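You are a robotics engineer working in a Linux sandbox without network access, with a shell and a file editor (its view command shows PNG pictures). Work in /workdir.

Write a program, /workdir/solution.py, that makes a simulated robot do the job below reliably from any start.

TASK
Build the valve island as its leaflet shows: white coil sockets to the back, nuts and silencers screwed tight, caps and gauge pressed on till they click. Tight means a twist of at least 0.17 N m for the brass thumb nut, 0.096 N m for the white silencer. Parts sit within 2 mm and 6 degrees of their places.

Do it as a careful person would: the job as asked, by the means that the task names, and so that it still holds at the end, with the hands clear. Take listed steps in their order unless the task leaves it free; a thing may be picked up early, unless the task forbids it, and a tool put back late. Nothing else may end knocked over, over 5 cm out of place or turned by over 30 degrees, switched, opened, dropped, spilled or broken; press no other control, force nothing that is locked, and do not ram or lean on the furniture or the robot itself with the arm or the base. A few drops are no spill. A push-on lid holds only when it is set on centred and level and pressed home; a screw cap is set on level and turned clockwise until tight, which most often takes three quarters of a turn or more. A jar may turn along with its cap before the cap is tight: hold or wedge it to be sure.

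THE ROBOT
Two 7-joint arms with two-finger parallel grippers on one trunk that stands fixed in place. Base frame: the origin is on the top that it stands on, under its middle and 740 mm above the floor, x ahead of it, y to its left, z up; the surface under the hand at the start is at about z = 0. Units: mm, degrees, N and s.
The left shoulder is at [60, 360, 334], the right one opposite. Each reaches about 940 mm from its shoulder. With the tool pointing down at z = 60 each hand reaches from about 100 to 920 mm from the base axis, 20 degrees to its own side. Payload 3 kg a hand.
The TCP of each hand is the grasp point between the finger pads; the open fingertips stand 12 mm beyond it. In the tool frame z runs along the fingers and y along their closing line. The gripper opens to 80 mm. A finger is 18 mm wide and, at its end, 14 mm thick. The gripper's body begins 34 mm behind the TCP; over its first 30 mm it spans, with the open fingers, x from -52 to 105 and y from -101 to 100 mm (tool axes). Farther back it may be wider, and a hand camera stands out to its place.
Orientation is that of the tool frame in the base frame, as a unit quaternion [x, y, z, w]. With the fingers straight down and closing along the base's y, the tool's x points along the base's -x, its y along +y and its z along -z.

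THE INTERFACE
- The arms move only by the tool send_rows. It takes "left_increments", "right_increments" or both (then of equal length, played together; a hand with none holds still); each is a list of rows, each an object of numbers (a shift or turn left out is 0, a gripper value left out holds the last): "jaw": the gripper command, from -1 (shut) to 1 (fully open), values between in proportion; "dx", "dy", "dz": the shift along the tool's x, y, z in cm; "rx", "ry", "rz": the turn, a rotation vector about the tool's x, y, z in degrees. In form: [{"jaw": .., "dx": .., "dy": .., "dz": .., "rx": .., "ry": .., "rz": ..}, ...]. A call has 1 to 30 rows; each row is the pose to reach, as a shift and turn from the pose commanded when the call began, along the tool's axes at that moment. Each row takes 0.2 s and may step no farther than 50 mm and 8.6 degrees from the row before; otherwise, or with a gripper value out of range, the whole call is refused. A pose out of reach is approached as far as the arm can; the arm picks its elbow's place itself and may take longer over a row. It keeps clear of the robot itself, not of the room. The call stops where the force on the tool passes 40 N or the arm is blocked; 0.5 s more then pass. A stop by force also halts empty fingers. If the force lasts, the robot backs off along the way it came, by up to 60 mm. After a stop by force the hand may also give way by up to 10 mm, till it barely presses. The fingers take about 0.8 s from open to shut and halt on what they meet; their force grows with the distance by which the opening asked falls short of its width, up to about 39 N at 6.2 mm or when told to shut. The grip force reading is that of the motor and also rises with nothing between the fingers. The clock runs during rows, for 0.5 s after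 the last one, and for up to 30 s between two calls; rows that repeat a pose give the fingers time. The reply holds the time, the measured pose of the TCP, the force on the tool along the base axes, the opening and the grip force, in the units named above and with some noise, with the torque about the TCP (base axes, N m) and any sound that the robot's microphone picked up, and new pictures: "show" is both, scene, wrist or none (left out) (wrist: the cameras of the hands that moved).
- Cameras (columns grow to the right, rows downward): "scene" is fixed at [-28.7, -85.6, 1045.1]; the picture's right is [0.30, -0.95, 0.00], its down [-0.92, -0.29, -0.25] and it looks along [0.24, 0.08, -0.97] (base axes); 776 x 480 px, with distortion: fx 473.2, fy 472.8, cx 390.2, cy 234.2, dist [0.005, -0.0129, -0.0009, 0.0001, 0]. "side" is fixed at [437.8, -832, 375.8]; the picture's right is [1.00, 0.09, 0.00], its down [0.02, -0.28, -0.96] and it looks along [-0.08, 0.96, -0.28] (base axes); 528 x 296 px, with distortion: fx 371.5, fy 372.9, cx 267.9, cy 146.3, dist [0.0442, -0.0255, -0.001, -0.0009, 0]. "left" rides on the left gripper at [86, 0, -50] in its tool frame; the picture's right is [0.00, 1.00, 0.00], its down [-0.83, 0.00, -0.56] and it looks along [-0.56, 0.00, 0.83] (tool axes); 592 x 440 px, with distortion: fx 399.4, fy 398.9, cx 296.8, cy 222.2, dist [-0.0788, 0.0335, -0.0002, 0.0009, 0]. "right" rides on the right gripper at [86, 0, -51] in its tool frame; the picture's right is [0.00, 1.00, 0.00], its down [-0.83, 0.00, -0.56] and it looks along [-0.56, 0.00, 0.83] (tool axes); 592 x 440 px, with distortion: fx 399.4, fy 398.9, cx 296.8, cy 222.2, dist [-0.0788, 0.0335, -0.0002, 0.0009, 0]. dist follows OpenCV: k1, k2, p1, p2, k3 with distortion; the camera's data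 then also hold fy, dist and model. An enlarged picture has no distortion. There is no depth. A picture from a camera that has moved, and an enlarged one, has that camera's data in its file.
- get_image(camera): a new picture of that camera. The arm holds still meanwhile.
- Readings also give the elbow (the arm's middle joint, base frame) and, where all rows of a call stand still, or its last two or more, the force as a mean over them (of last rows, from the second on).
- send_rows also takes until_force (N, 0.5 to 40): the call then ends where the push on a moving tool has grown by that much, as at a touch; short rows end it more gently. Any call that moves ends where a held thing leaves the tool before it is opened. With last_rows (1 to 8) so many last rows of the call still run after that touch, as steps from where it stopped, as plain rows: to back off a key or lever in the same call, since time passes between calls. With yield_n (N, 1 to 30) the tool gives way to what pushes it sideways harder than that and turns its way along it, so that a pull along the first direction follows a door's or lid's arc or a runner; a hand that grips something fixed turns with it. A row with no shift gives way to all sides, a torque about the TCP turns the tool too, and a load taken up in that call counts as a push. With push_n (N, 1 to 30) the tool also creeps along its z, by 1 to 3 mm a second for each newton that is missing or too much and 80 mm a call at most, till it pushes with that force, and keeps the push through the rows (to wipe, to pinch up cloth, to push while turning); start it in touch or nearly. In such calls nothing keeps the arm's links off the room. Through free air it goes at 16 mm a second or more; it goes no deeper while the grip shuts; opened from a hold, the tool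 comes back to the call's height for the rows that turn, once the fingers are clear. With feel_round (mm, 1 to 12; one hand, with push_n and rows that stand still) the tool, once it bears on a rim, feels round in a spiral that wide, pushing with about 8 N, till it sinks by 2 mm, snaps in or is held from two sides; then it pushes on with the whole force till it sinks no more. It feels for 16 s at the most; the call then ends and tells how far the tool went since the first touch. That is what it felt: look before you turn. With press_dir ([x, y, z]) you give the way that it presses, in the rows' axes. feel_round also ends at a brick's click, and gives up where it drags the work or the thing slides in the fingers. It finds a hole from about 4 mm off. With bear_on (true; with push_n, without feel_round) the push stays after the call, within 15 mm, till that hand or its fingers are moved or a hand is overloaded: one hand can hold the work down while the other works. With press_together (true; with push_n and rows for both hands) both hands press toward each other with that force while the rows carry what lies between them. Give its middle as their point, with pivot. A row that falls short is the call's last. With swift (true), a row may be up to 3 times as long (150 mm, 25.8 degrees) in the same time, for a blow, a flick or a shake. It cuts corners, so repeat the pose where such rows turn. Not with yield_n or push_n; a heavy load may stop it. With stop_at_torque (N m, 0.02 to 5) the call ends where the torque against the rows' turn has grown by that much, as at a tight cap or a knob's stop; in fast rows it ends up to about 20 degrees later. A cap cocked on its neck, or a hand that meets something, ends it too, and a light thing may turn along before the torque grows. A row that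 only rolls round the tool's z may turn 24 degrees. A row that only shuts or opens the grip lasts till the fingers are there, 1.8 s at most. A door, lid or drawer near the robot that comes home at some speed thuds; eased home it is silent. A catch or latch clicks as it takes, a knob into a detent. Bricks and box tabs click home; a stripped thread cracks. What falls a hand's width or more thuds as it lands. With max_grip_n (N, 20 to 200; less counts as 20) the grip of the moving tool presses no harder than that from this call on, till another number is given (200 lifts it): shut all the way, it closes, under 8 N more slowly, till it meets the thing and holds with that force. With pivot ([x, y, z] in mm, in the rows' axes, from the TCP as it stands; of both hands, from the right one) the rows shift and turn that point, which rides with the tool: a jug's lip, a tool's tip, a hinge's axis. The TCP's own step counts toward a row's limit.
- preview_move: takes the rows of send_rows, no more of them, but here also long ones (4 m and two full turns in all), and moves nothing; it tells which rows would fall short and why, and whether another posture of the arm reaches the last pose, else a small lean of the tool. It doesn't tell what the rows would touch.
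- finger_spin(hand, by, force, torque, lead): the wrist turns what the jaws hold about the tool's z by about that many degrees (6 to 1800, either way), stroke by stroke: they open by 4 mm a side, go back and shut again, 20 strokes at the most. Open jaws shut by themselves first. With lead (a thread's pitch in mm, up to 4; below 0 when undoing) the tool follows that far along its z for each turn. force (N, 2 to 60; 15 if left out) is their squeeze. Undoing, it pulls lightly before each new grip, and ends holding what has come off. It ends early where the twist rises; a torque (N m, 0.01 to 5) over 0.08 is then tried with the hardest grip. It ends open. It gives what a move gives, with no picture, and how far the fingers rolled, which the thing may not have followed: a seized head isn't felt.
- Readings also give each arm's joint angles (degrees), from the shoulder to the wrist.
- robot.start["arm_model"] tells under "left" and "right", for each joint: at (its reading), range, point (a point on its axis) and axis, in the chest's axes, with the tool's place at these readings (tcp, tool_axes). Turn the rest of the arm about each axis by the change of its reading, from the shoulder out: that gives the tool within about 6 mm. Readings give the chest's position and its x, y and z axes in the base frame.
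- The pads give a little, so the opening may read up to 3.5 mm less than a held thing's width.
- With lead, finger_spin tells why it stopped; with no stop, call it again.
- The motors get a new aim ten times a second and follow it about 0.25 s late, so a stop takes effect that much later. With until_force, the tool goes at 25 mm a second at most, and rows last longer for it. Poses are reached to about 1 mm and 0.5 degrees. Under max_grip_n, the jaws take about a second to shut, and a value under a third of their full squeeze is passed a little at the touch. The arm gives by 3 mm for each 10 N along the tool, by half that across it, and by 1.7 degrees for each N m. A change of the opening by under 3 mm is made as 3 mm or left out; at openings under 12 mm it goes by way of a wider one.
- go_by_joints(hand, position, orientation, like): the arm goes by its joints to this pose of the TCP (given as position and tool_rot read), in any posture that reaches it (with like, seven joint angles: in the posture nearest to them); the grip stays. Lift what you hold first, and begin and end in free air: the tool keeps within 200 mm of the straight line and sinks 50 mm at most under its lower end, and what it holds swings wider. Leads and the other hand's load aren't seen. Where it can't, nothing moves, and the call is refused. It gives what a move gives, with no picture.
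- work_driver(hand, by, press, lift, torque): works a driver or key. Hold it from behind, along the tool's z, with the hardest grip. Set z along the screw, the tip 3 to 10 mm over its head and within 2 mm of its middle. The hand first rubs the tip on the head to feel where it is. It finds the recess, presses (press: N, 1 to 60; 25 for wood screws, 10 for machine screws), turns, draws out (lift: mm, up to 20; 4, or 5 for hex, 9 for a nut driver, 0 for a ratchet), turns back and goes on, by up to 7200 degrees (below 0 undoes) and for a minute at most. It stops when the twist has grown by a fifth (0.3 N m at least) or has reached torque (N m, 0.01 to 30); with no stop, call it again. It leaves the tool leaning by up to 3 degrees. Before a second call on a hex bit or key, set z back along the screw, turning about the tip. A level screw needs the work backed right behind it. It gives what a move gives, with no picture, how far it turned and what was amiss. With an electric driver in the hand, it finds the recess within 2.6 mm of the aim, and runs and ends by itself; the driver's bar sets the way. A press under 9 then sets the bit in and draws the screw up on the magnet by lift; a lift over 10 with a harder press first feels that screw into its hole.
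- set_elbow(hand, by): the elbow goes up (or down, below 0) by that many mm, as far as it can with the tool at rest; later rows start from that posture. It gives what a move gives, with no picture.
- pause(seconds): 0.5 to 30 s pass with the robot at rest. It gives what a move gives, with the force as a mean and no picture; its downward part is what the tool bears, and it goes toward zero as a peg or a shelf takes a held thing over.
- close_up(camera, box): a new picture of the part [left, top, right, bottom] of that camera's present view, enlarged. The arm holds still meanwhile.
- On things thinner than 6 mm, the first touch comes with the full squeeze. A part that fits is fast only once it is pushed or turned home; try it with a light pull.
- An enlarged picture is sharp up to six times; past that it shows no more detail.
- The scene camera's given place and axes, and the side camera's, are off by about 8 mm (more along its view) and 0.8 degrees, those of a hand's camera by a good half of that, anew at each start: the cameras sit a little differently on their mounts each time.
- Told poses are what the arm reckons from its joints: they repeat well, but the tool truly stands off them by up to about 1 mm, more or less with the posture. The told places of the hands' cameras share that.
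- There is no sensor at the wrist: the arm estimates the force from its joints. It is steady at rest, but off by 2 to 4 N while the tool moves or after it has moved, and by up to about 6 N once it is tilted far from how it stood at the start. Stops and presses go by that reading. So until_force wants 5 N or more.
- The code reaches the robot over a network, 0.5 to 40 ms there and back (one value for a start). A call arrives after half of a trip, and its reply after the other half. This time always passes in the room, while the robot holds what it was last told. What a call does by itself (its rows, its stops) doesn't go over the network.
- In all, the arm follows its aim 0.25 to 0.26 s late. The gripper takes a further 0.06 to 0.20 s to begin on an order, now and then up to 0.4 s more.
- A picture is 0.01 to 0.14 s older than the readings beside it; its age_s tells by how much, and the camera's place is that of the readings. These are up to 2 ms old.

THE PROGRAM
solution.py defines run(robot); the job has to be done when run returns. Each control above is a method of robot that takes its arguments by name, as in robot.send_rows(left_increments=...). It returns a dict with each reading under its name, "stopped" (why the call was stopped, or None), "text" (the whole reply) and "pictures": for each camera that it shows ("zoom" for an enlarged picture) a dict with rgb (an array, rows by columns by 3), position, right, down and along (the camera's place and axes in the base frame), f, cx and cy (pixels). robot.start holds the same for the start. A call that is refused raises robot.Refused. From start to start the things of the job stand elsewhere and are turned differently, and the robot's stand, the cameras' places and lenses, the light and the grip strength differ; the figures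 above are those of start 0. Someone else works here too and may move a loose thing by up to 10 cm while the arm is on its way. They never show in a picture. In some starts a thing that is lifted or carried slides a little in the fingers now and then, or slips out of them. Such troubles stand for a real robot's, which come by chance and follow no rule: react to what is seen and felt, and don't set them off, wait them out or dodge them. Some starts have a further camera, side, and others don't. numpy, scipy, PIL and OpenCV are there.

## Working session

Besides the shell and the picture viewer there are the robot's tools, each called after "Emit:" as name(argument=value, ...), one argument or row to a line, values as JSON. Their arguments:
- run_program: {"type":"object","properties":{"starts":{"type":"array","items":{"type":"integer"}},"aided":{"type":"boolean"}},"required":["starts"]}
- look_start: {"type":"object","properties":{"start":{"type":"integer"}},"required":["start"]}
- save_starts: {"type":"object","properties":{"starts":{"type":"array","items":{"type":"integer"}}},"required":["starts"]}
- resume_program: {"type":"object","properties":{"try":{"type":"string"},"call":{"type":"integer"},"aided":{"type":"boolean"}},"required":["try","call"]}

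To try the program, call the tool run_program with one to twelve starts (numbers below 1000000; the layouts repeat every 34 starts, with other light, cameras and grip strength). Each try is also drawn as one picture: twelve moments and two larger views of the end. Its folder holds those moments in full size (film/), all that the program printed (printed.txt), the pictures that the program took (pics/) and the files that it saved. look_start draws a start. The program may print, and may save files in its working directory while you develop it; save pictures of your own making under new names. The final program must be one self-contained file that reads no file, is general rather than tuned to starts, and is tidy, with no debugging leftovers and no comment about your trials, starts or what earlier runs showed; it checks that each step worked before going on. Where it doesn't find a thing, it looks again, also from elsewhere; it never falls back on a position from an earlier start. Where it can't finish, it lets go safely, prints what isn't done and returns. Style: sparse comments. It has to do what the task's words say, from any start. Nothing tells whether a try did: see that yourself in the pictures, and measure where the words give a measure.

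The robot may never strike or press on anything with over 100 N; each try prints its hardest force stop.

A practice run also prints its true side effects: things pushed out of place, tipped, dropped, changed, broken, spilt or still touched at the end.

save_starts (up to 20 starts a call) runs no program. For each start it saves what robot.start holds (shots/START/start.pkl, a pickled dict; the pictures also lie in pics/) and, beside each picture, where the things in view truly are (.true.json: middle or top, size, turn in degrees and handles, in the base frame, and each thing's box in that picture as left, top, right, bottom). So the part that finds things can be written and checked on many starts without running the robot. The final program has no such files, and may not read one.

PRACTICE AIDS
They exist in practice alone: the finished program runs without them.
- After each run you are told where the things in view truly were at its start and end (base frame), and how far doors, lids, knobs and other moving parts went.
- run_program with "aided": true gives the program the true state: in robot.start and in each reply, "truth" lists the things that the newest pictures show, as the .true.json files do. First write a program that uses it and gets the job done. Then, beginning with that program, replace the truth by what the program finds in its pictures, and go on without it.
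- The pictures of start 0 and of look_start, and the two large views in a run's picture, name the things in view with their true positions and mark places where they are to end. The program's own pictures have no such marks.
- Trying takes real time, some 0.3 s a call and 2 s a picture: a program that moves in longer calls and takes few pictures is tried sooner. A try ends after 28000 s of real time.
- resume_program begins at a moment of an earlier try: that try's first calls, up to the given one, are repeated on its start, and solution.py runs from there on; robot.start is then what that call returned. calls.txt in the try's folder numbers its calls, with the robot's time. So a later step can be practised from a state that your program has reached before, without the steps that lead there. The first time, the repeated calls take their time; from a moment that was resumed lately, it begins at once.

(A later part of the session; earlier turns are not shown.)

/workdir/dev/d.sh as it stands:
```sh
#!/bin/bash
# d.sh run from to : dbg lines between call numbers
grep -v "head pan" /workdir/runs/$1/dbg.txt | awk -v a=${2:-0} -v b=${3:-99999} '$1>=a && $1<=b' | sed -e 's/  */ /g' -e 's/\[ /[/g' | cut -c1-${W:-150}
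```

Emit:
run_program(
  starts=[102,105,109,111,112,114,117,118,119,121,122,129],
)

```text
start 102: the program ran to its end; ended at 2057 s after 1773 calls; force stops 1, the hardest at 43 N; side effects: none; picture: runs/015_start102/film.png
truly, at the start (base frame, mm): orange seal plate middle [358.0, 360.0, 17.0], turned -89.0 degrees; orange seal plate middle [359.0, 308.0, 17.0], turned -89.0 degrees; orange seal plate middle [359.0, 256.0, 17.0], turned -89.0 degrees; orange seal plate middle [360.0, 204.0, 17.0], turned -89.0 degrees; blue valve middle [426.0, 49.0, 35.0], turned -60.0 degrees; red valve middle [191.0, 319.0, 35.0], turned 173.0 degrees; green valve middle [162.0, 233.0, 35.0], turned 72.0 degrees; black blanking block middle [507.0, 326.0, 16.0], turned -5.0 degrees; clamp bar middle [429.0, 283.0, 18.0], turned -89.0 degrees; solenoid coil middle [156.0, -100.0, 14.0], turned -110.0 degrees; solenoid coil middle [354.0, -178.0, 14.0], turned -125.0 degrees; solenoid coil middle [189.0, -304.0, 14.0], turned -111.0 degrees; brass thumb nut middle [140.0, -215.0, 8.0], turned -133.0 degrees; brass thumb nut middle [240.0, -207.0, 8.0], turned 43.0 degrees; yellow coil cap middle [203.0, -59.0, 7.0], turned 40.0 degrees; yellow coil cap middle [288.0, -224.0, 7.0], turned 79.0 degrees
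truly, at the end (base frame, mm): orange seal plate middle [293.0, -21.0, 30.0], turned -90.0 degrees; orange seal plate middle [293.0, 13.0, 31.0], turned 90.0 degrees; orange seal plate middle [293.0, 47.0, 31.0], turned -90.0 degrees; orange seal plate middle [293.0, 81.0, 31.0], turned -90.0 degrees; blue valve middle [293.0, 81.0, 68.0], turned -90.0 degrees; red valve middle [293.0, 47.0, 68.0], turned -90.0 degrees; green valve middle [293.0, -21.0, 67.0], turned -90.0 degrees; black blanking block middle [293.0, 13.0, 49.0], turned -90.0 degrees; clamp bar middle [279.0, 30.0, 69.0], turned 90.0 degrees; solenoid coil middle [311.0, 47.0, 79.0], turned -90.0 degrees; solenoid coil middle [311.0, 81.0, 79.0], turned -89.0 degrees; solenoid coil middle [311.0, -21.0, 79.0], turned -90.0 degrees; brass thumb nut middle [278.0, -58.0, 80.0], turned -131.0 degrees; brass thumb nut middle [278.0, 118.0, 80.0], turned 67.0 degrees; yellow coil cap middle [306.0, 81.0, 100.0], turned 56.0 degrees; yellow coil cap middle [306.0, 47.0, 100.0], turned 79.0 degrees
nut: the nut could not be turned (the force on the tool passed its limit at 43 N (the readings are from after the stop); the commanded pose is now the measured one)
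coil: the coil was not gripped
coil: the coil is not where it was
gauge: no way to set the gauge down
wall 3018 cpu 173

start 105: the program ran to its end; ended at 1766 s after 1299 calls; force stops 0; side effects: none; picture: runs/015_start105/film.png
truly, at the start (base frame, mm): orange seal plate middle [280.0, 388.0, 17.0], turned -53.0 degrees; orange seal plate middle [311.0, 347.0, 17.0], turned -53.0 degrees; orange seal plate middle [343.0, 305.0, 17.0], turned -53.0 degrees; orange seal plate middle [374.0, 264.0, 17.0], turned -53.0 degrees; blue valve middle [353.0, 66.0, 35.0], turned -16.0 degrees; red valve middle [406.0, -28.0, 35.0], turned -39.0 degrees; green valve middle [151.0, 284.0, 35.0], turned 179.0 degrees; black blanking block middle [168.0, 153.0, 16.0], turned 55.0 degrees; clamp bar middle [383.0, 368.0, 18.0], turned -53.0 degrees; solenoid coil middle [332.0, -175.0, 14.0], turned -95.0 degrees; solenoid coil middle [190.0, -264.0, 14.0], turned -99.0 degrees; solenoid coil middle [256.0, -237.0, 14.0], turned 55.0 degrees; brass thumb nut middle [108.0, 2.0, 8.0], turned 125.0 degrees; brass thumb nut middle [534.0, -254.0, 8.0], turned -129.0 degrees; yellow coil cap middle [344.0, -5.0, 7.0], turned -100.0 degrees; yellow coil cap middle [473.0, -201.0, 7.0], turned 114.0 degrees
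truly, at the end (base frame, mm): orange seal plate middle [293.0, -21.0, 30.0], turned -90.0 degrees; orange seal plate middle [293.0, 13.0, 31.0], turned -90.0 degrees; orange seal plate middle [293.0, 47.0, 31.0], turned 90.0 degrees; orange seal plate middle [293.0, 81.0, 31.0], turned -90.0 degrees; blue valve middle [293.0, 81.0, 68.0], turned -90.0 degrees; red valve middle [293.0, 47.0, 67.0], turned -90.0 degrees; green valve middle [293.0, -21.0, 67.0], turned -89.0 degrees; black blanking block middle [293.0, 13.0, 49.0], turned 90.0 degrees; clamp bar middle [278.0, 29.0, 69.0], turned -90.0 degrees; solenoid coil middle [311.0, 81.0, 79.0], turned -90.0 degrees; solenoid coil middle [311.0, -21.0, 79.0], turned -90.0 degrees; solenoid coil middle [311.0, 47.0, 79.0], turned -91.0 degrees; brass thumb nut middle [278.0, -58.0, 80.0], turned -146.0 degrees; brass thumb nut middle [278.0, 118.0, 80.0], turned 35.0 degrees; yellow coil cap middle [306.0, 47.0, 100.0], turned 110.0 degrees; yellow coil cap middle [306.0, 81.0, 100.0], turned -170.0 degrees
gauge: no way to set the gauge down
wall 2823 cpu 155

start 109: the program ran to its end; ended at 1947 s after 1205 calls; force stops 2, the hardest at 40 N; side effects: none; picture: runs/015_start109/film.png
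truly, at the start (base frame, mm): orange seal plate middle [323.0, 235.0, 17.0], turned -68.0 degrees; orange seal plate middle [343.0, 186.0, 17.0], turned -68.0 degrees; orange seal plate middle [363.0, 138.0, 17.0], turned -68.0 degrees; orange seal plate middle [382.0, 90.0, 17.0], turned -68.0 degrees; blue valve middle [118.0, -59.0, 35.0], turned 19.0 degrees; red valve middle [178.0, 159.0, 35.0], turned -41.0 degrees; green valve middle [123.0, 251.0, 35.0], turned -34.0 degrees; black blanking block middle [128.0, 83.0, 16.0], turned 100.0 degrees; clamp bar middle [418.0, 189.0, 18.0], turned -68.0 degrees; solenoid coil middle [174.0, -279.0, 14.0], turned -64.0 degrees; solenoid coil middle [285.0, -335.0, 14.0], turned -123.0 degrees; solenoid coil middle [481.0, -508.0, 14.0], turned 131.0 degrees; brass thumb nut middle [244.0, -264.0, 8.0], turned -1.0 degrees; brass thumb nut middle [239.0, -411.0, 8.0], turned 92.0 degrees; yellow coil cap middle [381.0, -111.0, 7.0], turned -114.0 degrees; yellow coil cap middle [333.0, -436.0, 7.0], turned -70.0 degrees
truly, at the end (base frame, mm): orange seal plate middle [293.0, -121.0, 30.0], turned -90.0 degrees; orange seal plate middle [293.0, -87.0, 30.0], turned -90.0 degrees; orange seal plate middle [293.0, -53.0, 31.0], turned -91.0 degrees; orange seal plate middle [293.0, -19.0, 31.0], turned -89.0 degrees; blue valve middle [293.0, -19.0, 68.0], turned -90.0 degrees; red valve middle [293.0, -53.0, 67.0], turned -90.0 degrees; green valve middle [293.0, -121.0, 67.0], turned -89.0 degrees; black blanking block middle [293.0, -87.0, 49.0], turned 90.0 degrees; clamp bar middle [278.0, -70.0, 69.0], turned -90.0 degrees; solenoid coil middle [310.0, -53.0, 79.0], turned -89.0 degrees; solenoid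 coil middle [310.0, -19.0, 79.0], turned -90.0 degrees; solenoid coil middle [311.0, -121.0, 79.0], turned -90.0 degrees; brass thumb nut middle [278.0, 18.0, 81.0], turned 129.0 degrees; brass thumb nut middle [278.0, -158.0, 80.0], turned -139.0 degrees; yellow coil cap middle [306.0, -19.0, 100.0], turned 7.0 degrees; yellow coil cap middle [306.0, -53.0, 100.0], turned 20.0 degrees
nut: the robot declines all ways for the arm
nut: the robot declines all ways for the arm
nut: the robot declines all ways for the arm
wall 2607 cpu 148

start 111: the program ran to its end; ended at 1781 s after 972 calls; force stops 0; side effects: none; picture: runs/015_start111/film.png
truly, at the start (base frame, mm): orange seal plate middle [371.0, 344.0, 17.0], turned -103.0 degrees; orange seal plate middle [359.0, 293.0, 17.0], turned -103.0 degrees; orange seal plate middle [347.0, 242.0, 17.0], turned -103.0 degrees; orange seal plate middle [335.0, 192.0, 17.0], turned -103.0 degrees; blue valve middle [186.0, 131.0, 35.0], turned 179.0 degrees; red valve middle [194.0, 210.0, 35.0], turned 7.0 degrees; green valve middle [84.0, -6.0, 35.0], turned 176.0 degrees; black blanking block middle [64.0, 192.0, 16.0], turned -15.0 degrees; clamp bar middle [421.0, 252.0, 18.0], turned -103.0 degrees; solenoid coil middle [420.0, -11.0, 14.0], turned -48.0 degrees; solenoid coil middle [330.0, -238.0, 14.0], turned -112.0 degrees; solenoid coil middle [297.0, -381.0, 14.0], turned -110.0 degrees; brass thumb nut middle [409.0, -101.0, 8.0], turned -174.0 degrees; brass thumb nut middle [185.0, -183.0, 8.0], turned -16.0 degrees; yellow coil cap middle [150.0, -11.0, 7.0], turned -97.0 degrees; yellow coil cap middle [250.0, -309.0, 7.0], turned 108.0 degrees
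truly, at the end (base frame, mm): orange seal plate middle [293.0, -121.0, 30.0], turned -90.0 degrees; orange seal plate middle [293.0, -86.0, 31.0], turned -90.0 degrees; orange seal plate middle [293.0, -53.0, 31.0], turned -90.0 degrees; orange seal plate middle [293.0, -19.0, 31.0], turned -90.0 degrees; blue valve middle [293.0, -19.0, 68.0], turned -90.0 degrees; red valve middle [293.0, -53.0, 68.0], turned -90.0 degrees; green valve middle [293.0, -121.0, 67.0], turned -89.0 degrees; black blanking block middle [293.0, -87.0, 49.0], turned 90.0 degrees; clamp bar middle [278.0, -70.0, 69.0], turned 90.0 degrees; solenoid coil middle [311.0, -121.0, 79.0], turned -90.0 degrees; solenoid coil middle [310.0, -53.0, 79.0], turned -90.0 degrees; solenoid coil middle [310.0, -19.0, 79.0], turned -89.0 degrees; brass thumb nut middle [278.0, -158.0, 80.0], turned -124.0 degrees; brass thumb nut middle [278.0, 18.0, 80.0], turned 15.0 degrees; yellow coil cap middle [306.0, -53.0, 100.0], turned -38.0 degrees; yellow coil cap middle [306.0, -19.0, 100.0], turned 167.0 degrees
wall 2563 cpu 157

start 112: the program ran to its end; ended at 1750 s after 937 calls; force stops 0; side effects: none; picture: runs/015_start112/film.png
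truly, at the start (base frame, mm): orange seal plate middle [368.0, 327.0, 17.0], turned -80.0 degrees; orange seal plate middle [377.0, 276.0, 17.0], turned -80.0 degrees; orange seal plate middle [386.0, 225.0, 17.0], turned -80.0 degrees; orange seal plate middle [395.0, 174.0, 17.0], turned -80.0 degrees; blue valve middle [244.0, 323.0, 35.0], turned 105.0 degrees; red valve middle [314.0, 496.0, 35.0], turned -49.0 degrees; green valve middle [124.0, 47.0, 35.0], turned -80.0 degrees; black blanking block middle [161.0, 301.0, 16.0], turned -175.0 degrees; clamp bar middle [450.0, 263.0, 18.0], turned -80.0 degrees; solenoid coil middle [276.0, -140.0, 14.0], turned -82.0 degrees; solenoid coil middle [223.0, -170.0, 14.0], turned -130.0 degrees; solenoid coil middle [344.0, -322.0, 14.0], turned -55.0 degrees; brass thumb nut middle [431.0, 55.0, 8.0], turned 86.0 degrees; brass thumb nut middle [250.0, -320.0, 8.0], turned 137.0 degrees; yellow coil cap middle [346.0, -13.0, 7.0], turned -47.0 degrees; yellow coil cap middle [259.0, -273.0, 7.0], turned -180.0 degrees
truly, at the end (base frame, mm): orange seal plate middle [293.0, -21.0, 30.0], turned -90.0 degrees; orange seal plate middle [293.0, 13.0, 31.0], turned -91.0 degrees; orange seal plate middle [293.0, 47.0, 31.0], turned -90.0 degrees; orange seal plate middle [293.0, 81.0, 31.0], turned 91.0 degrees; blue valve middle [293.0, 81.0, 67.0], turned -90.0 degrees; red valve middle [293.0, 47.0, 67.0], turned -90.0 degrees; green valve middle [293.0, -21.0, 67.0], turned -90.0 degrees; black blanking block middle [293.0, 13.0, 49.0], turned 90.0 degrees; clamp bar middle [278.0, 30.0, 69.0], turned 90.0 degrees; solenoid coil middle [310.0, -22.0, 79.0], turned -90.0 degrees; solenoid coil middle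 [311.0, 47.0, 79.0], turned -90.0 degrees; solenoid coil middle [311.0, 81.0, 79.0], turned -90.0 degrees; brass thumb nut middle [278.0, 118.0, 80.0], turned 131.0 degrees; brass thumb nut middle [278.0, -58.0, 80.0], turned -155.0 degrees; yellow coil cap middle [306.0, 81.0, 100.0], turned -136.0 degrees; yellow coil cap middle [306.0, 47.0, 100.0], turned -134.0 degrees
wall 2647 cpu 135

start 114: the program ran to its end; ended at 1890 s after 1583 calls; force stops 0; side effects: none; picture: runs/015_start114/film.png
truly, at the start (base frame, mm): orange seal plate middle [289.0, 427.0, 17.0], turned -94.0 degrees; orange seal plate middle [285.0, 375.0, 17.0], turned -94.0 degrees; orange seal plate middle [281.0, 324.0, 17.0], turned -94.0 degrees; orange seal plate middle [277.0, 272.0, 17.0], turned -94.0 degrees; blue valve middle [474.0, 399.0, 35.0], turned -176.0 degrees; red valve middle [380.0, 133.0, 35.0], turned -11.0 degrees; green valve middle [-35.0, 213.0, 35.0], turned -6.0 degrees; black blanking block middle [108.0, 178.0, 16.0], turned -7.0 degrees; clamp bar middle [353.0, 344.0, 18.0], turned -94.0 degrees; solenoid coil middle [225.0, -115.0, 14.0], turned -69.0 degrees; solenoid coil middle [140.0, -93.0, 14.0], turned -136.0 degrees; solenoid coil middle [415.0, -238.0, 14.0], turned -44.0 degrees; brass thumb nut middle [138.0, 82.0, 8.0], turned -141.0 degrees; brass thumb nut middle [64.0, -78.0, 8.0], turned 85.0 degrees; yellow coil cap middle [310.0, 86.0, 7.0], turned 95.0 degrees; yellow coil cap middle [113.0, -165.0, 7.0], turned 88.0 degrees
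truly, at the end (base frame, mm): orange seal plate middle [243.0, 30.0, 30.0], turned 90.0 degrees; orange seal plate middle [243.0, 63.0, 31.0], turned -91.0 degrees; orange seal plate middle [243.0, 97.0, 31.0], turned -91.0 degrees; orange seal plate middle [243.0, 131.0, 31.0], turned -91.0 degrees; blue valve middle [243.0, 131.0, 68.0], turned -89.0 degrees; red valve middle [243.0, 97.0, 68.0], turned -90.0 degrees; green valve middle [243.0, 29.0, 67.0], turned -90.0 degrees; black blanking block middle [243.0, 63.0, 49.0], turned -90.0 degrees; clamp bar middle [228.0, 80.0, 69.0], turned -90.0 degrees; solenoid coil middle [261.0, 132.0, 79.0], turned -90.0 degrees; solenoid coil middle [261.0, 29.0, 79.0], turned -91.0 degrees; solenoid coil middle [261.0, 97.0, 79.0], turned -90.0 degrees; brass thumb nut middle [228.0, 168.0, 80.0], turned -113.0 degrees; brass thumb nut middle [228.0, -8.0, 80.0], turned -171.0 degrees; yellow coil cap middle [256.0, 132.0, 100.0], turned 4.0 degrees; yellow coil cap middle [256.0, 29.0, 100.0], turned 102.0 degrees
green valve: there is no free way for the arm
wall 3038 cpu 164

start 117: the program ran to its end; ended at 1743 s after 911 calls; force stops 1, the hardest at 40 N; side effects: none; picture: runs/015_start117/film.png
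truly, at the start (base frame, mm): orange seal plate middle [326.0, 418.0, 17.0], turned -83.0 degrees; orange seal plate middle [332.0, 366.0, 17.0], turned -83.0 degrees; orange seal plate middle [338.0, 315.0, 17.0], turned -83.0 degrees; orange seal plate middle [344.0, 263.0, 17.0], turned -83.0 degrees; blue valve middle [297.0, 503.0, 35.0], turned 60.0 degrees; red valve middle [164.0, 123.0, 35.0], turned -71.0 degrees; green valve middle [116.0, 460.0, 35.0], turned 111.0 degrees; black blanking block middle [245.0, 307.0, 16.0], turned 44.0 degrees; clamp bar middle [404.0, 349.0, 18.0], turned -83.0 degrees; solenoid coil middle [253.0, -119.0, 14.0], turned -56.0 degrees; solenoid coil middle [295.0, -191.0, 14.0], turned -75.0 degrees; solenoid coil middle [397.0, -152.0, 14.0], turned -96.0 degrees; brass thumb nut middle [438.0, -5.0, 8.0], turned -75.0 degrees; brass thumb nut middle [219.0, -192.0, 8.0], turned 55.0 degrees; yellow coil cap middle [348.0, 35.0, 7.0], turned 158.0 degrees; yellow coil cap middle [403.0, -76.0, 7.0], turned 109.0 degrees
truly, at the end (base frame, mm): orange seal plate middle [293.0, 29.0, 30.0], turned 90.0 degrees; orange seal plate middle [293.0, 63.0, 31.0], turned 90.0 degrees; orange seal plate middle [293.0, 97.0, 31.0], turned -91.0 degrees; orange seal plate middle [293.0, 131.0, 31.0], turned -89.0 degrees; blue valve middle [293.0, 131.0, 68.0], turned -90.0 degrees; red valve middle [293.0, 97.0, 68.0], turned -89.0 degrees; green valve middle [293.0, 29.0, 67.0], turned -89.0 degrees; black blanking block middle [293.0, 63.0, 49.0], turned 90.0 degrees; clamp bar middle [278.0, 80.0, 69.0], turned -90.0 degrees; solenoid coil middle [311.0, 29.0, 79.0], turned -89.0 degrees; solenoid coil middle [310.0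, 97.0, 79.0], turned -90.0 degrees; solenoid coil middle [311.0, 131.0, 79.0], turned -90.0 degrees; brass thumb nut middle [278.0, 168.0, 80.0], turned 41.0 degrees; brass thumb nut middle [278.0, -8.0, 80.0], turned 44.0 degrees; yellow coil cap middle [306.0, 97.0, 100.0], turned 112.0 degrees; yellow coil cap middle [306.0, 131.0, 100.0], turned -131.0 degrees
wall 2511 cpu 146

start 118: the program ran to its end; ended at 1732 s after 987 calls; force stops 0; side effects: none; picture: runs/015_start118/film.png
truly, at the start (base frame, mm): orange seal plate middle [332.0, 482.0, 17.0], turned -93.0 degrees; orange seal plate middle [329.0, 430.0, 17.0], turned -93.0 degrees; orange seal plate middle [327.0, 378.0, 17.0], turned -93.0 degrees; orange seal plate middle [324.0, 326.0, 17.0], turned -93.0 degrees; blue valve middle [199.0, 523.0, 35.0], turned -55.0 degrees; red valve middle [358.0, 113.0, 35.0], turned 26.0 degrees; green valve middle [442.0, 253.0, 35.0], turned -74.0 degrees; black blanking block middle [136.0, 137.0, 16.0], turned -153.0 degrees; clamp bar middle [398.0, 400.0, 18.0], turned -93.0 degrees; solenoid coil middle [157.0, -42.0, 14.0], turned -107.0 degrees; solenoid coil middle [315.0, -46.0, 14.0], turned -116.0 degrees; solenoid coil middle [295.0, -136.0, 14.0], turned -78.0 degrees; brass thumb nut middle [202.0, 215.0, 8.0], turned -70.0 degrees; brass thumb nut middle [179.0, -158.0, 8.0], turned 63.0 degrees; yellow coil cap middle [124.0, 6.0, 7.0], turned 15.0 degrees; yellow coil cap middle [357.0, -172.0, 7.0], turned 97.0 degrees
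truly, at the end (base frame, mm): orange seal plate middle [293.0, 114.0, 31.0], turned -90.0 degrees; orange seal plate middle [293.0, 79.0, 30.0], turned 90.0 degrees; orange seal plate middle [293.0, 147.0, 31.0], turned 90.0 degrees; orange seal plate middle [293.0, 181.0, 31.0], turned -90.0 degrees; blue valve middle [293.0, 182.0, 68.0], turned -90.0 degrees; red valve middle [293.0, 147.0, 68.0], turned -90.0 degrees; green valve middle [293.0, 79.0, 67.0], turned -90.0 degrees; black blanking block middle [293.0, 114.0, 49.0], turned -90.0 degrees; clamp bar middle [278.0, 130.0, 69.0], turned -90.0 degrees; solenoid coil middle [311.0, 79.0, 79.0], turned -90.0 degrees; solenoid coil middle [311.0, 181.0, 79.0], turned -91.0 degrees; solenoid coil middle [311.0, 148.0, 79.0], turned -90.0 degrees; brass thumb nut middle [278.0, 218.0, 81.0], turned 53.0 degrees; brass thumb nut middle [278.0, 42.0, 80.0], turned -25.0 degrees; yellow coil cap middle [306.0, 147.0, 100.0], turned -106.0 degrees; yellow coil cap middle [306.0, 182.0, 100.0], turned 113.0 degrees
bar: the bar is not home
wall 2714 cpu 143

start 119: the program ran to its end; ended at 1800 s after 1011 calls; force stops 0; side effects: none; picture: runs/015_start119/film.png
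truly, at the start (base frame, mm): orange seal plate middle [326.0, 533.0, 17.0], turned -75.0 degrees; orange seal plate middle [340.0, 483.0, 17.0], turned -75.0 degrees; orange seal plate middle [354.0, 433.0, 17.0], turned -75.0 degrees; orange seal plate middle [368.0, 383.0, 17.0], turned -75.0 degrees; blue valve middle [224.0, 285.0, 35.0], turned -163.0 degrees; red valve middle [404.0, 147.0, 35.0], turned 161.0 degrees; green valve middle [242.0, 524.0, 35.0], turned 31.0 degrees; black blanking block middle [193.0, 205.0, 16.0], turned -66.0 degrees; clamp bar middle [415.0, 477.0, 18.0], turned -75.0 degrees; solenoid coil middle [212.0, 22.0, 14.0], turned -81.0 degrees; solenoid coil middle [304.0, -142.0, 14.0], turned -108.0 degrees; solenoid coil middle [157.0, -206.0, 14.0], turned -110.0 degrees; brass thumb nut middle [355.0, 76.0, 8.0], turned 46.0 degrees; brass thumb nut middle [356.0, -73.0, 8.0], turned 56.0 degrees; yellow coil cap middle [347.0, 158.0, 7.0], turned 51.0 degrees; yellow coil cap middle [305.0, -64.0, 7.0], turned 89.0 degrees
truly, at the end (base frame, mm): orange seal plate middle [293.0, 79.0, 30.0], turned -89.0 degrees; orange seal plate middle [293.0, 148.0, 31.0], turned 90.0 degrees; orange seal plate middle [293.0, 113.0, 31.0], turned -90.0 degrees; orange seal plate middle [293.0, 181.0, 31.0], turned -90.0 degrees; blue valve middle [293.0, 181.0, 67.0], turned -90.0 degrees; red valve middle [293.0, 147.0, 67.0], turned -90.0 degrees; green valve middle [293.0, 79.0, 67.0], turned -90.0 degrees; black blanking block middle [293.0, 113.0, 49.0], turned -90.0 degrees; clamp bar middle [278.0, 130.0, 69.0], turned 90.0 degrees; solenoid coil middle [310.0, 79.0, 79.0], turned -89.0 degrees; solenoid coil middle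 [311.0, 181.0, 79.0], turned -91.0 degrees; solenoid coil middle [310.0, 147.0, 79.0], turned -90.0 degrees; brass thumb nut middle [278.0, 42.0, 80.0], turned -14.0 degrees; brass thumb nut middle [278.0, 218.0, 80.0], turned 85.0 degrees; yellow coil cap middle [306.0, 147.0, 100.0], turned -47.0 degrees; yellow coil cap middle [306.0, 181.0, 100.0], turned 74.0 degrees
Clearing the way: the cap was not gripped
Clearing the way: the cap is not where it was
wall 2564 cpu 163

start 121: the program ran to its end; ended at 1511 s after 1307 calls; force stops 0; side effects: none; picture: runs/015_start121/film.png
truly, at the start (base frame, mm): orange seal plate middle [372.0, 591.0, 17.0], turned -85.0 degrees; orange seal plate middle [376.0, 539.0, 17.0], turned -85.0 degrees; orange seal plate middle [381.0, 488.0, 17.0], turned -85.0 degrees; orange seal plate middle [386.0, 436.0, 17.0], turned -85.0 degrees; blue valve middle [158.0, 679.0, 35.0], turned 65.0 degrees; green valve middle [185.0, 387.0, 35.0], turned -169.0 degrees; black blanking block middle [403.0, 178.0, 16.0], turned -143.0 degrees; clamp bar middle [448.0, 520.0, 18.0], turned -85.0 degrees; solenoid coil middle [203.0, 61.0, 14.0], turned -87.0 degrees; solenoid coil middle [266.0, -42.0, 14.0], turned -92.0 degrees; solenoid coil middle [288.0, -103.0, 14.0], turned 73.0 degrees; brass thumb nut middle [181.0, 222.0, 8.0], turned 134.0 degrees; brass thumb nut middle [155.0, 27.0, 8.0], turned 162.0 degrees; yellow coil cap middle [326.0, 0.0, 7.0], turned -92.0 degrees; yellow coil cap middle [78.0, -4.0, 7.0], turned 163.0 degrees; yellow coil cap middle [180.0, -209.0, 7.0], turned -76.0 degrees
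truly, at the end (base frame, mm): orange seal plate middle [293.0, 281.0, 31.0], turned -89.0 degrees; orange seal plate middle [293.0, 247.0, 31.0], turned 91.0 degrees; orange seal plate middle [293.0, 213.0, 31.0], turned 90.0 degrees; orange seal plate middle [293.0, 179.0, 31.0], turned 90.0 degrees; blue valve middle [293.0, 281.0, 68.0], turned -90.0 degrees; red valve middle [293.0, 247.0, 68.0], turned -90.0 degrees; green valve middle [293.0, 179.0, 68.0], turned -90.0 degrees; black blanking block middle [293.0, 213.0, 49.0], turned 90.0 degrees; clamp bar middle [279.0, 232.0, 80.0], turned 90.0 degrees; solenoid coil middle [310.0, 281.0, 79.0], turned -90.0 degrees; solenoid coil middle [311.0, 246.0, 79.0], turned -92.0 degrees; solenoid coil middle [311.0, 179.0, 79.0], turned -90.0 degrees; brass thumb nut middle [127.0, 266.0, 8.0], turned 133.0 degrees; brass thumb nut middle [278.0, 318.0, 77.0], turned -17.0 degrees; yellow coil cap middle [306.0, 281.0, 100.0], turned -1.0 degrees; yellow coil cap middle [78.0, -4.0, 7.0], turned 163.0 degrees
red valve: the red valve slipped out of the fingers
bar: the bar is not home
nut: the nut is not where it was
nut: the arm cannot go down there
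nut: the hands cannot get at it
nut: the hands cannot get at it
FAILED nut
 File "solution.py", line 3014, in <lambda>
    _spy(Worker, "move", lambda s, p: _dbg(" plan", p.hand, "at", p.part.centre.round(), "tilt", round(tilt_of(p.part.T)), "slant", round(tilt_of(p.pick.T @ DOWN)), round(tilt_of(p.place.T @ DOWN)), "w", p.hold[2], p.pick.opening, "lift", p.pick.lift, p.place.lift, "cost", p.cost, "to", p.berth.base.name if p.berth.base else (p.berth.spot.round(), p.berth.tilt, round(tilt_of(p.goal))), "INPLACE" * (p.place is p.pick), "ROUGH" * p.hold.rough, p.part.name))
                                                                                                                                                                                                                                                                                                                                        ^^^^^^^^^^^^
AttributeError: 'Berth' object has no attribute 'spot'

wall 2758 cpu 221

start 122: the program ran to its end; ended at 1855 s after 1061 calls; force stops 0; side effects: none; picture: runs/015_start122/film.png
truly, at the start (base frame, mm): orange seal plate middle [283.0, 407.0, 17.0], turned -88.0 degrees; orange seal plate middle [285.0, 355.0, 17.0], turned -88.0 degrees; orange seal plate middle [286.0, 303.0, 17.0], turned -88.0 degrees; orange seal plate middle [288.0, 251.0, 17.0], turned -88.0 degrees; blue valve middle [192.0, 512.0, 35.0], turned 134.0 degrees; red valve middle [410.0, 61.0, 35.0], turned -18.0 degrees; green valve middle [503.0, 345.0, 35.0], turned -43.0 degrees; black blanking block middle [173.0, 203.0, 16.0], turned 153.0 degrees; clamp bar middle [355.0, 332.0, 18.0], turned -88.0 degrees; solenoid coil middle [233.0, -102.0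, 14.0], turned 54.0 degrees; solenoid coil middle [292.0, -137.0, 14.0], turned -64.0 degrees; solenoid coil middle [310.0, -331.0, 14.0], turned -76.0 degrees; brass thumb nut middle [444.0, -114.0, 8.0], turned 154.0 degrees; brass thumb nut middle [184.0, -206.0, 8.0], turned -69.0 degrees; yellow coil cap middle [153.0, 2.0, 7.0], turned -63.0 degrees; yellow coil cap middle [358.0, -255.0, 7.0], turned 89.0 degrees
truly, at the end (base frame, mm): orange seal plate middle [293.0, -21.0, 30.0], turned -91.0 degrees; orange seal plate middle [293.0, 13.0, 31.0], turned 90.0 degrees; orange seal plate middle [293.0, 47.0, 31.0], turned -90.0 degrees; orange seal plate middle [293.0, 81.0, 31.0], turned -90.0 degrees; blue valve middle [293.0, 81.0, 67.0], turned -91.0 degrees; red valve middle [293.0, 47.0, 67.0], turned -90.0 degrees; green valve middle [293.0, -21.0, 67.0], turned -90.0 degrees; black blanking block middle [293.0, 13.0, 49.0], turned -90.0 degrees; clamp bar middle [278.0, 30.0, 69.0], turned -90.0 degrees; solenoid coil middle [311.0, -21.0, 79.0], turned -90.0 degrees; solenoid coil middle [311.0, 81.0, 79.0], turned -90.0 degrees; solenoid coil middle [311.0, 47.0, 79.0], turned -90.0 degrees; brass thumb nut middle [278.0, 118.0, 80.0], turned -175.0 degrees; brass thumb nut middle [278.0, -58.0, 80.0], turned -65.0 degrees; yellow coil cap middle [306.0, -21.0, 100.0], turned -3.0 degrees; yellow coil cap middle [306.0, 47.0, 100.0], turned 149.0 degrees
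wall 2659 cpu 147

start 129: the program ran to its end; ended at 1707 s after 911 calls; force stops 0; side effects: none; picture: runs/015_start129/film.png
truly, at the start (base frame, mm): orange seal plate middle [354.0, 418.0, 17.0], turned -86.0 degrees; orange seal plate middle [357.0, 366.0, 17.0], turned -86.0 degrees; orange seal plate middle [361.0, 315.0, 17.0], turned -86.0 degrees; orange seal plate middle [364.0, 263.0, 17.0], turned -86.0 degrees; blue valve middle [277.0, 230.0, 35.0], turned -11.0 degrees; red valve middle [204.0, 396.0, 35.0], turned 38.0 degrees; green valve middle [88.0, 210.0, 35.0], turned -174.0 degrees; black blanking block middle [419.0, 109.0, 16.0], turned 13.0 degrees; clamp bar middle [429.0, 345.0, 18.0], turned -86.0 degrees; solenoid coil middle [388.0, -20.0, 14.0], turned -19.0 degrees; solenoid coil middle [339.0, -160.0, 14.0], turned -119.0 degrees; solenoid coil middle [433.0, -298.0, 14.0], turned 91.0 degrees; brass thumb nut middle [469.0, 18.0, 8.0], turned -34.0 degrees; brass thumb nut middle [250.0, -163.0, 8.0], turned 103.0 degrees; yellow coil cap middle [381.0, -97.0, 7.0], turned -15.0 degrees; yellow coil cap middle [290.0, -259.0, 7.0], turned 127.0 degrees
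truly, at the end (base frame, mm): orange seal plate middle [293.0, 13.0, 31.0], turned -90.0 degrees; orange seal plate middle [293.0, 47.0, 31.0], turned 90.0 degrees; orange seal plate middle [293.0, 81.0, 31.0], turned 90.0 degrees; orange seal plate middle [293.0, -21.0, 30.0], turned 90.0 degrees; blue valve middle [293.0, 81.0, 68.0], turned -90.0 degrees; red valve middle [293.0, 47.0, 68.0], turned -91.0 degrees; green valve middle [293.0, -21.0, 67.0], turned -89.0 degrees; black blanking block middle [293.0, 13.0, 49.0], turned 90.0 degrees; clamp bar middle [278.0, 30.0, 69.0], turned 90.0 degrees; solenoid coil middle [311.0, 81.0, 79.0], turned -90.0 degrees; solenoid coil middle [311.0, 47.0, 79.0], turned -89.0 degrees; solenoid coil middle [310.0, -21.0, 79.0], turned -90.0 degrees; brass thumb nut middle [278.0, 118.0, 80.0], turned 16.0 degrees; brass thumb nut middle [278.0, -58.0, 80.0], turned 88.0 degrees; yellow coil cap middle [306.0, 81.0, 100.0], turned 31.0 degrees; yellow coil cap middle [306.0, 47.0, 100.0], turned -171.0 degrees
wall 2631 cpu 131
```

```bash
cd /workdir/dev; grep -n "STEP\|TROUBLE\|plan\|CLEAR\|askew\|verify" ../runs/015_start121/dbg.txt | cut -c1-200 | sed -n 1,200p | awk -F: '{ $1=""; print }' | sed -n 18,100p
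```

```text
 361   verify [ 1.03  0.05  1.19  0.29 -2.7   0.3 ] 0.81
 362 STEP blue valve t 376.4
 367  plan left at [158. 679.  35.] tilt 0 slant 10 10 w 9 23 lift 0.0 0.0 cost 17.15 to manifold   blue valve
 378   TROUBLE go_by_joints was refused  it found no way there; nothing moved
 389   verify [ 0.14  0.21  0.   -0.13  0.2  -0.56] 0.58
 389 STEP red valve t 418.0
 433  plan left at [ 17. 549.  35.] tilt 0 slant 40 40 w 9 23 lift 0.0 0.0 cost 23.61 to manifold   red valve
 442   TROUBLE the red valve slipped out of the fingers
 496  plan left at [  9. 550.  35.] tilt 0 slant 40 40 w 9 23 lift 0.0 0.0 cost 24.15 to manifold   red valve
 517   verify [ 0.17 -0.43  0.   -0.15 -0.47  0.56] 0.86
 517 STEP green valve t 483.4
 541  plan right at [186. 387.  35.] tilt 0 slant 30 30 w 9 23 lift 3.0 0.0 cost 28.3 to (array([420., 200.,   0.]), 0, 0)   green valve
 558  plan right at [420. 200.  35.] tilt 0 slant 0 0 w 9 23 lift 0.0 0.0 cost 4.15 to manifold   green valve
 576   verify [-0.16  0.32  0.28  0.49  0.19  1.43] 0.76
 576 STEP bar t 549.6
 576  plan left at [448. 520.  18.] tilt 0 slant 20 20 w 16 30 lift 0.0 3.0 cost 23.7 to manifold   bar
 599   TROUBLE the bar is not home
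 599  plan right at [278. 230.  72.] tilt 1 slant 0 1 w 16 30 lift 0.0 1.0 cost 4.61 to manifold   bar
 631   verify [-0.03 -0.21  0.93  0.27 -0.42 -0.01] 0.95
 631 STEP nut t 637.9
 663  plan right at [155.  27.   8.] tilt 0 slant 0 0 w 24.5 38.5 lift 0.0 0.0 cost 6.4 to manifold   nut
 723   verify [ 0.01 -0.05  0.92 -1.25 -1.58 -0.  ] 0.82
 723 STEP nut t 860.8
 733  plan right at [181. 222.   8.] tilt 0 slant 0 0 w 24.5 33.5 lift 0.0 0.0 cost 8.8 to manifold   nut
 739   TROUBLE the nut is not where it was
 780  plan right at [127. 266.   8.] tilt 0 slant 50 35 w 24.5 38.5 lift 5.0 0.0 cost 75.8 to (array([420., 200.,   0.]), 0, 15)   nut
 791   TROUBLE the arm cannot go down there
 830   TROUBLE the hands cannot get at it
 917   TROUBLE the hands cannot get at it
 957 STEP nut t 1093.0
 957  plan right at [278. 318.  81.] tilt 0 slant 0 0 w 24.5 38.5 lift 0.0 0.0 cost 3.87 to manifold INPLACE  nut
 976   verify [ 0.29 -0.22  0.   -0.59 -0.64  0.  ] 0.55
 976 STEP coil t 1271.2
 976  plan right at [204.  61.  14.] tilt 0 slant 0 0 w 33 47 lift 0.0 0.0 cost 4.17 to manifold   coil
 995   verify [-0.16 -0.22  1.   -0.19  1.28  0.22] 0.77
 995 STEP coil t 1303.9
 995  plan right at [266. -42.  14.] tilt 0 slant 0 0 w 33 47 lift 0.0 0.0 cost 5.26 to manifold   coil
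 1017   verify [-0.19  0.02  0.   -0.03  1.04 -2.46] 0.64
 1017 STEP coil t 1355.6
 1017  plan right at [ 288. -102.   14.] tilt 0 slant 0 0 w 33 47 lift 0.0 0.0 cost 7.79 to manifold   coil
 1039   verify [-0.16  0.66  0.54 -0.37  1.29  1.37] 0.62
 1039 STEP cap t 1411.5
 1150  plan right at [325.  -1.   7.] tilt 0 slant 0 0 w 18 32 lift 0.0 0.0 cost 3.96 to manifold   cap
 1172   verify [-0.13 -0.    0.75  0.35  0.72  0.  ] 0.86
 1172 STEP cap t 1457.1
 1282  plan right at [ 180. -208.    7.] tilt 0 slant 0 0 w 18 32 lift 0.0 0.0 cost 12.85 to manifold   cap
 1307   verify [ 0.08  0.06  0.   -0.78  0.27  0.  ] 0.84
 1307 STEP cap t 1511.2
```

```bash
cd /workdir/dev; rm -f ../tmp/a.png; timeout 200 python3 fin.py 015_start102 015_start105 015_start109 015_start111 015_start112 015_start114 015_start117 015_start118 015_start119 015_start121 015_start122 015_start129; cat fin.py
```

```text
"""Last hand pictures and end crop of tries."""
from lib import *
ims=[]
for run in sys.argv[1:]:
    d=f'/workdir/runs/{run}';f=sorted(glob.glob(d+'/film/*.png'))[-1];im=cv2.imread(f)[:,:,::-1]
    C=calls(run);S=states(d);v=View(C[0][2]['pictures']['scene']|{'rgb':np.zeros((480,776,3),np.uint8)},Camera())
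    k=im.shape[1]/776;c=v.project(apply(S[-1]['island'],(0,0,30)))*k;r=int(90*k)
    x,y=int(c[0]),int(c[1]);crop=cv2.resize(im[max(y-r*6//10,0):y+r*6//10,max(x-r,0):x+r],(520,312),interpolation=cv2.INTER_CUBIC).copy()
    cv2.putText(crop,run,(3,16),0,.55,(255,255,0),1);ims.append(crop)
save('a',ims,3,1600)
```

View /workdir/tmp/a.png

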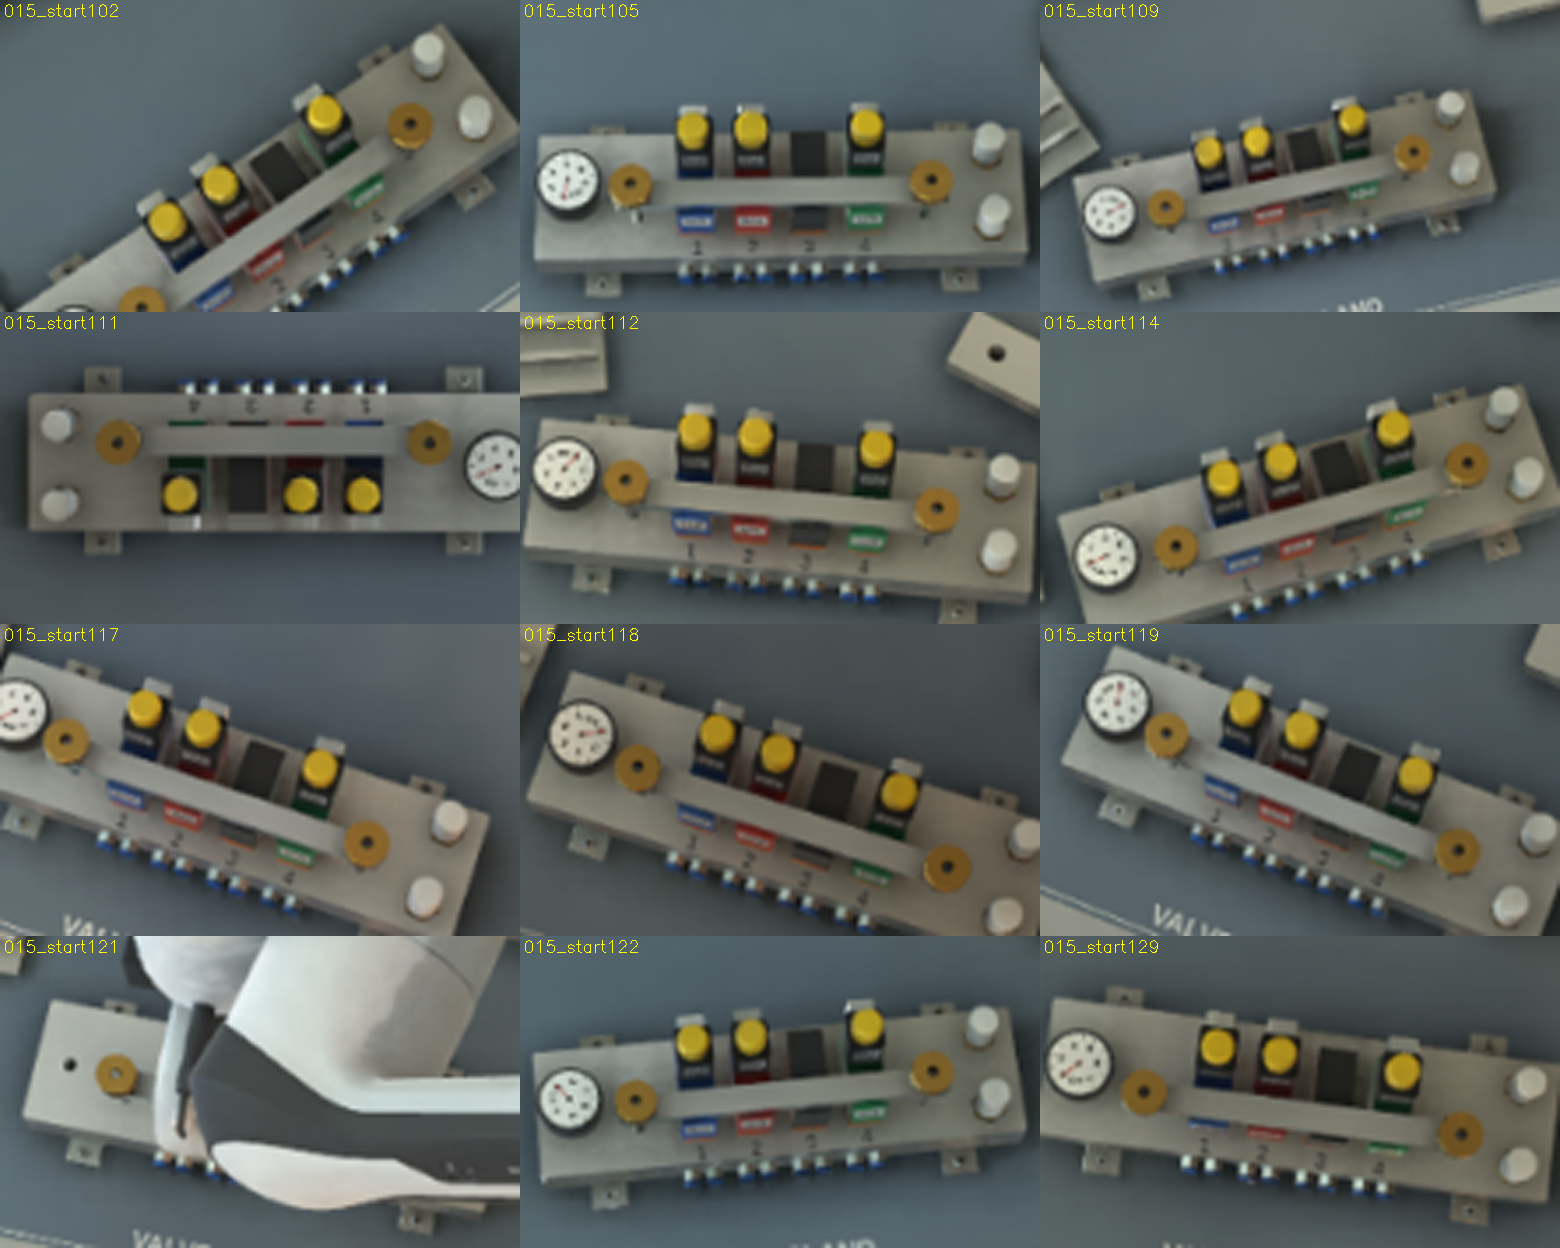

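```bash
cd /workdir/dev; W=190 ./d.sh 015_start121 736 957 | awk '!/denied/ || (c++<6)' | head -70; grep -c denied ../runs/015_start121/dbg.txt; for r in 102 105 109 111 112 114 117 118 119 122 129; do echo -n "$r: "; grep -c "rose to the torque" ../runs/015_start$r/dbg.txt | tr '\n' ' '; grep "heard" ../runs/015_start$r/dbg.txt | grep -c snap; done
```

```text
739 TROUBLE the nut is not where it was
740 search nut [180.91 221.58 7.65]
743 inspect [181. 222. 15.] 0.83
743 found [127. 266. 8.] 0 0.83
744 denied right [127. 261. 18.] 50
747 denied left [125. 259. 16.] 50
748 denied right [125. 259. 16.] 50
749 denied left [124. 257. 16.] 50
750 denied right [124. 257. 16.] 50
751 denied left [128. 261. 16.] 50
780 plan right at [127. 266. 8.] tilt 0 slant 50 35 w 24.5 38.5 lift 5.0 0.0 cost 75.8 to (array([420., 200., 0.]), 0, 15) nut
791 TROUBLE the arm cannot go down there
830 TROUBLE the hands cannot get at it
830 search nut [126.8 266.07 7.65]
830 inspect [127. 266. 15.] None
831 changes [126. 259. 12.] [463. 729. 12.] [561. 749. 12.] [314. 726. 12.]
835 inspect [314. 726. 12.] None
837 inspect [463. 729. 12.] None
839 inspect [561. 749. 12.] None
879 found None
879 search nut
882 changes [118. 259. 12.] [185. 340. 12.] [265. 153. 12.] [295. 706. 12.]
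882 inspect [118. 259. 12.] None
886 inspect [185. 340. 12.] 0.86
886 found [127. 266. 8.] 0 0.86
917 TROUBLE the hands cannot get at it
917 search nut [126.94 266.46 7.65]
917 inspect [127. 266. 15.] None
918 changes [126. 259. 12.] [185. 340. 12.] [265. 153. 12.]
922 inspect [185. 340. 12.] 0.87
922 found [128. 267. 8.] 0 0.87
957 STEP nut t 1093.0
957 plan right at [278. 318. 81.] tilt 0 slant 0 0 w 24.5 38.5 lift 0.0 0.0 cost 3.87 to manifold INPLACE nut
174
102: 8 4
105: 8 4
109: 8 4
111: 8 4
112: 8 4
114: 9 4
117: 8 4
118: 8 4
119: 8 4
122: 8 4
129: 8 4
```

```bash
cd /workdir/dev; cat t140.py; for r in 102 105; do echo == $r; n=$(grep "STEP gauge" ../runs/015_start$r/dbg.txt | cut -d' ' -f1); W=150 ./d.sh 015_start$r $n 9999 | awk '!/denied/ || (c++<3)' | head -30; grep -c denied ../runs/015_start$r/dbg.txt; done
```

```text
from lib import *
np.set_printoptions(precision=1)
for run,name,xy in eval(sys.argv[1]):
    P=Past(run);n=[x['n'] for x in P.S if x['tag']=='step'][0];P.at(n);room=P.room;room.allows=lambda h,T:room.postures(h,T)[2].max(initial=-99)>3
    pl=Planner(room);part=min(room.named(name),key=lambda t:np.linalg.norm(t.centre[:2]-xy));berth=[b for b in leaflet_steps(room) if b.name==name][0]
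    print(part.centre,[(t.name,t.centre) for t in room.others(part) if np.linalg.norm(t.centre-part.centre)<150])
    for way in(pl.approach,pl.dislodge,pl.rake):
        t=time.time();pl.forget();p=way(part,berth)
        print(way.__name__,round(time.time()-t),p and (p.hand,p.pick.T[:3,3],round(tilt_of(p.pick.T@DOWN)),round(heading_of(p.pick.T)),'w',p.hold.width,p.pick.opening,'spare',round(p.pick.spare),room.hand_gaps(p.pick.T,p.pick.opening),'over',room.over(p.pick.T,45)[:3,3],p.pick.high[:3,3],p.goal[:3,3],round(p.cost,1)),flush=True)
== 102
1707 STEP gauge t 1982.0
1716 denied left [321. -303. 150.] 30
1723 denied left [321. -305. 31.] 40
1723 plan left at [324. -302. 18.] tilt 0 slant 10 10 w 40 54 lift 0.0 0.0 cost 13.19 to manifold gauge
1729 confirm [0.76 -0.74 -0.67] 0.85
1732 TROUBLE no way to set the gauge down
1749 denied left [322. -306. 31.] 40
1749 plan left at [324. -303. 18.] tilt 0 slant 10 10 w 40 54 lift 0.0 0.0 cost 13.21 to manifold gauge
1754 confirm [-0.05 0.62 -1.99] 0.87
1763 in_hand [-0.71 -0.03 -0.14 -0.2 0.22 0.03] 0.85 op [38.6, 31.9]
1763 drift [0.51 -1.25 -0.44 0.05]
1766 stop 6.49
1766 peck 2.49
1767 > send_rows {'heard': 'snap'}
1767 # send_rows 22 [-128.5 -0.18 23.75] op 38.6 snap
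1770 drift [0.52 -0.93 -0.57 0.11]
1770 verify [-0.02 -0.06 0.92 0.28 -0.42 0. ] 0.86
67
== 105
1136 STEP gauge t 1670.7
1156 denied left [284. -313. 143.] 10
1172 denied left [283. -313. 33.] 20
1174 denied left [283. -313. 78.] 20
1198 plan left at [285. -312. 18.] tilt 0 slant 10 10 w 40 54 lift 0.0 0.0 cost 13.22 to manifold gauge
1204 confirm [-0.82 -0.98 0.42] 0.84
1207 TROUBLE no way to set the gauge down
1269 plan left at [285. -313. 18.] tilt 0 slant 10 10 w 40 54 lift 0.0 0.0 cost 13.23 to manifold gauge
1275 confirm [-0.2 1. 2.06] 0.85
1284 in_hand [-0.59 0.29 -0.22 0.34 0.41 -0.06] 0.79 op [38.7, 32.0]
1284 drift [0.36 0.59 -0.11 0.02]
1288 stop 13.37
1292 stop 5.68
1292 peck 1.68
1293 > send_rows {'heard': 'snap'}
1293 # send_rows 22 [-127.37 -0.18 22.91] op 38.7 snap
1296 drift [0.34 0.13 -0.21 -0.01]
1296 verify [-0.17 -0.15 0.73 0.05 -0.01 0. ] 0.87
70
```

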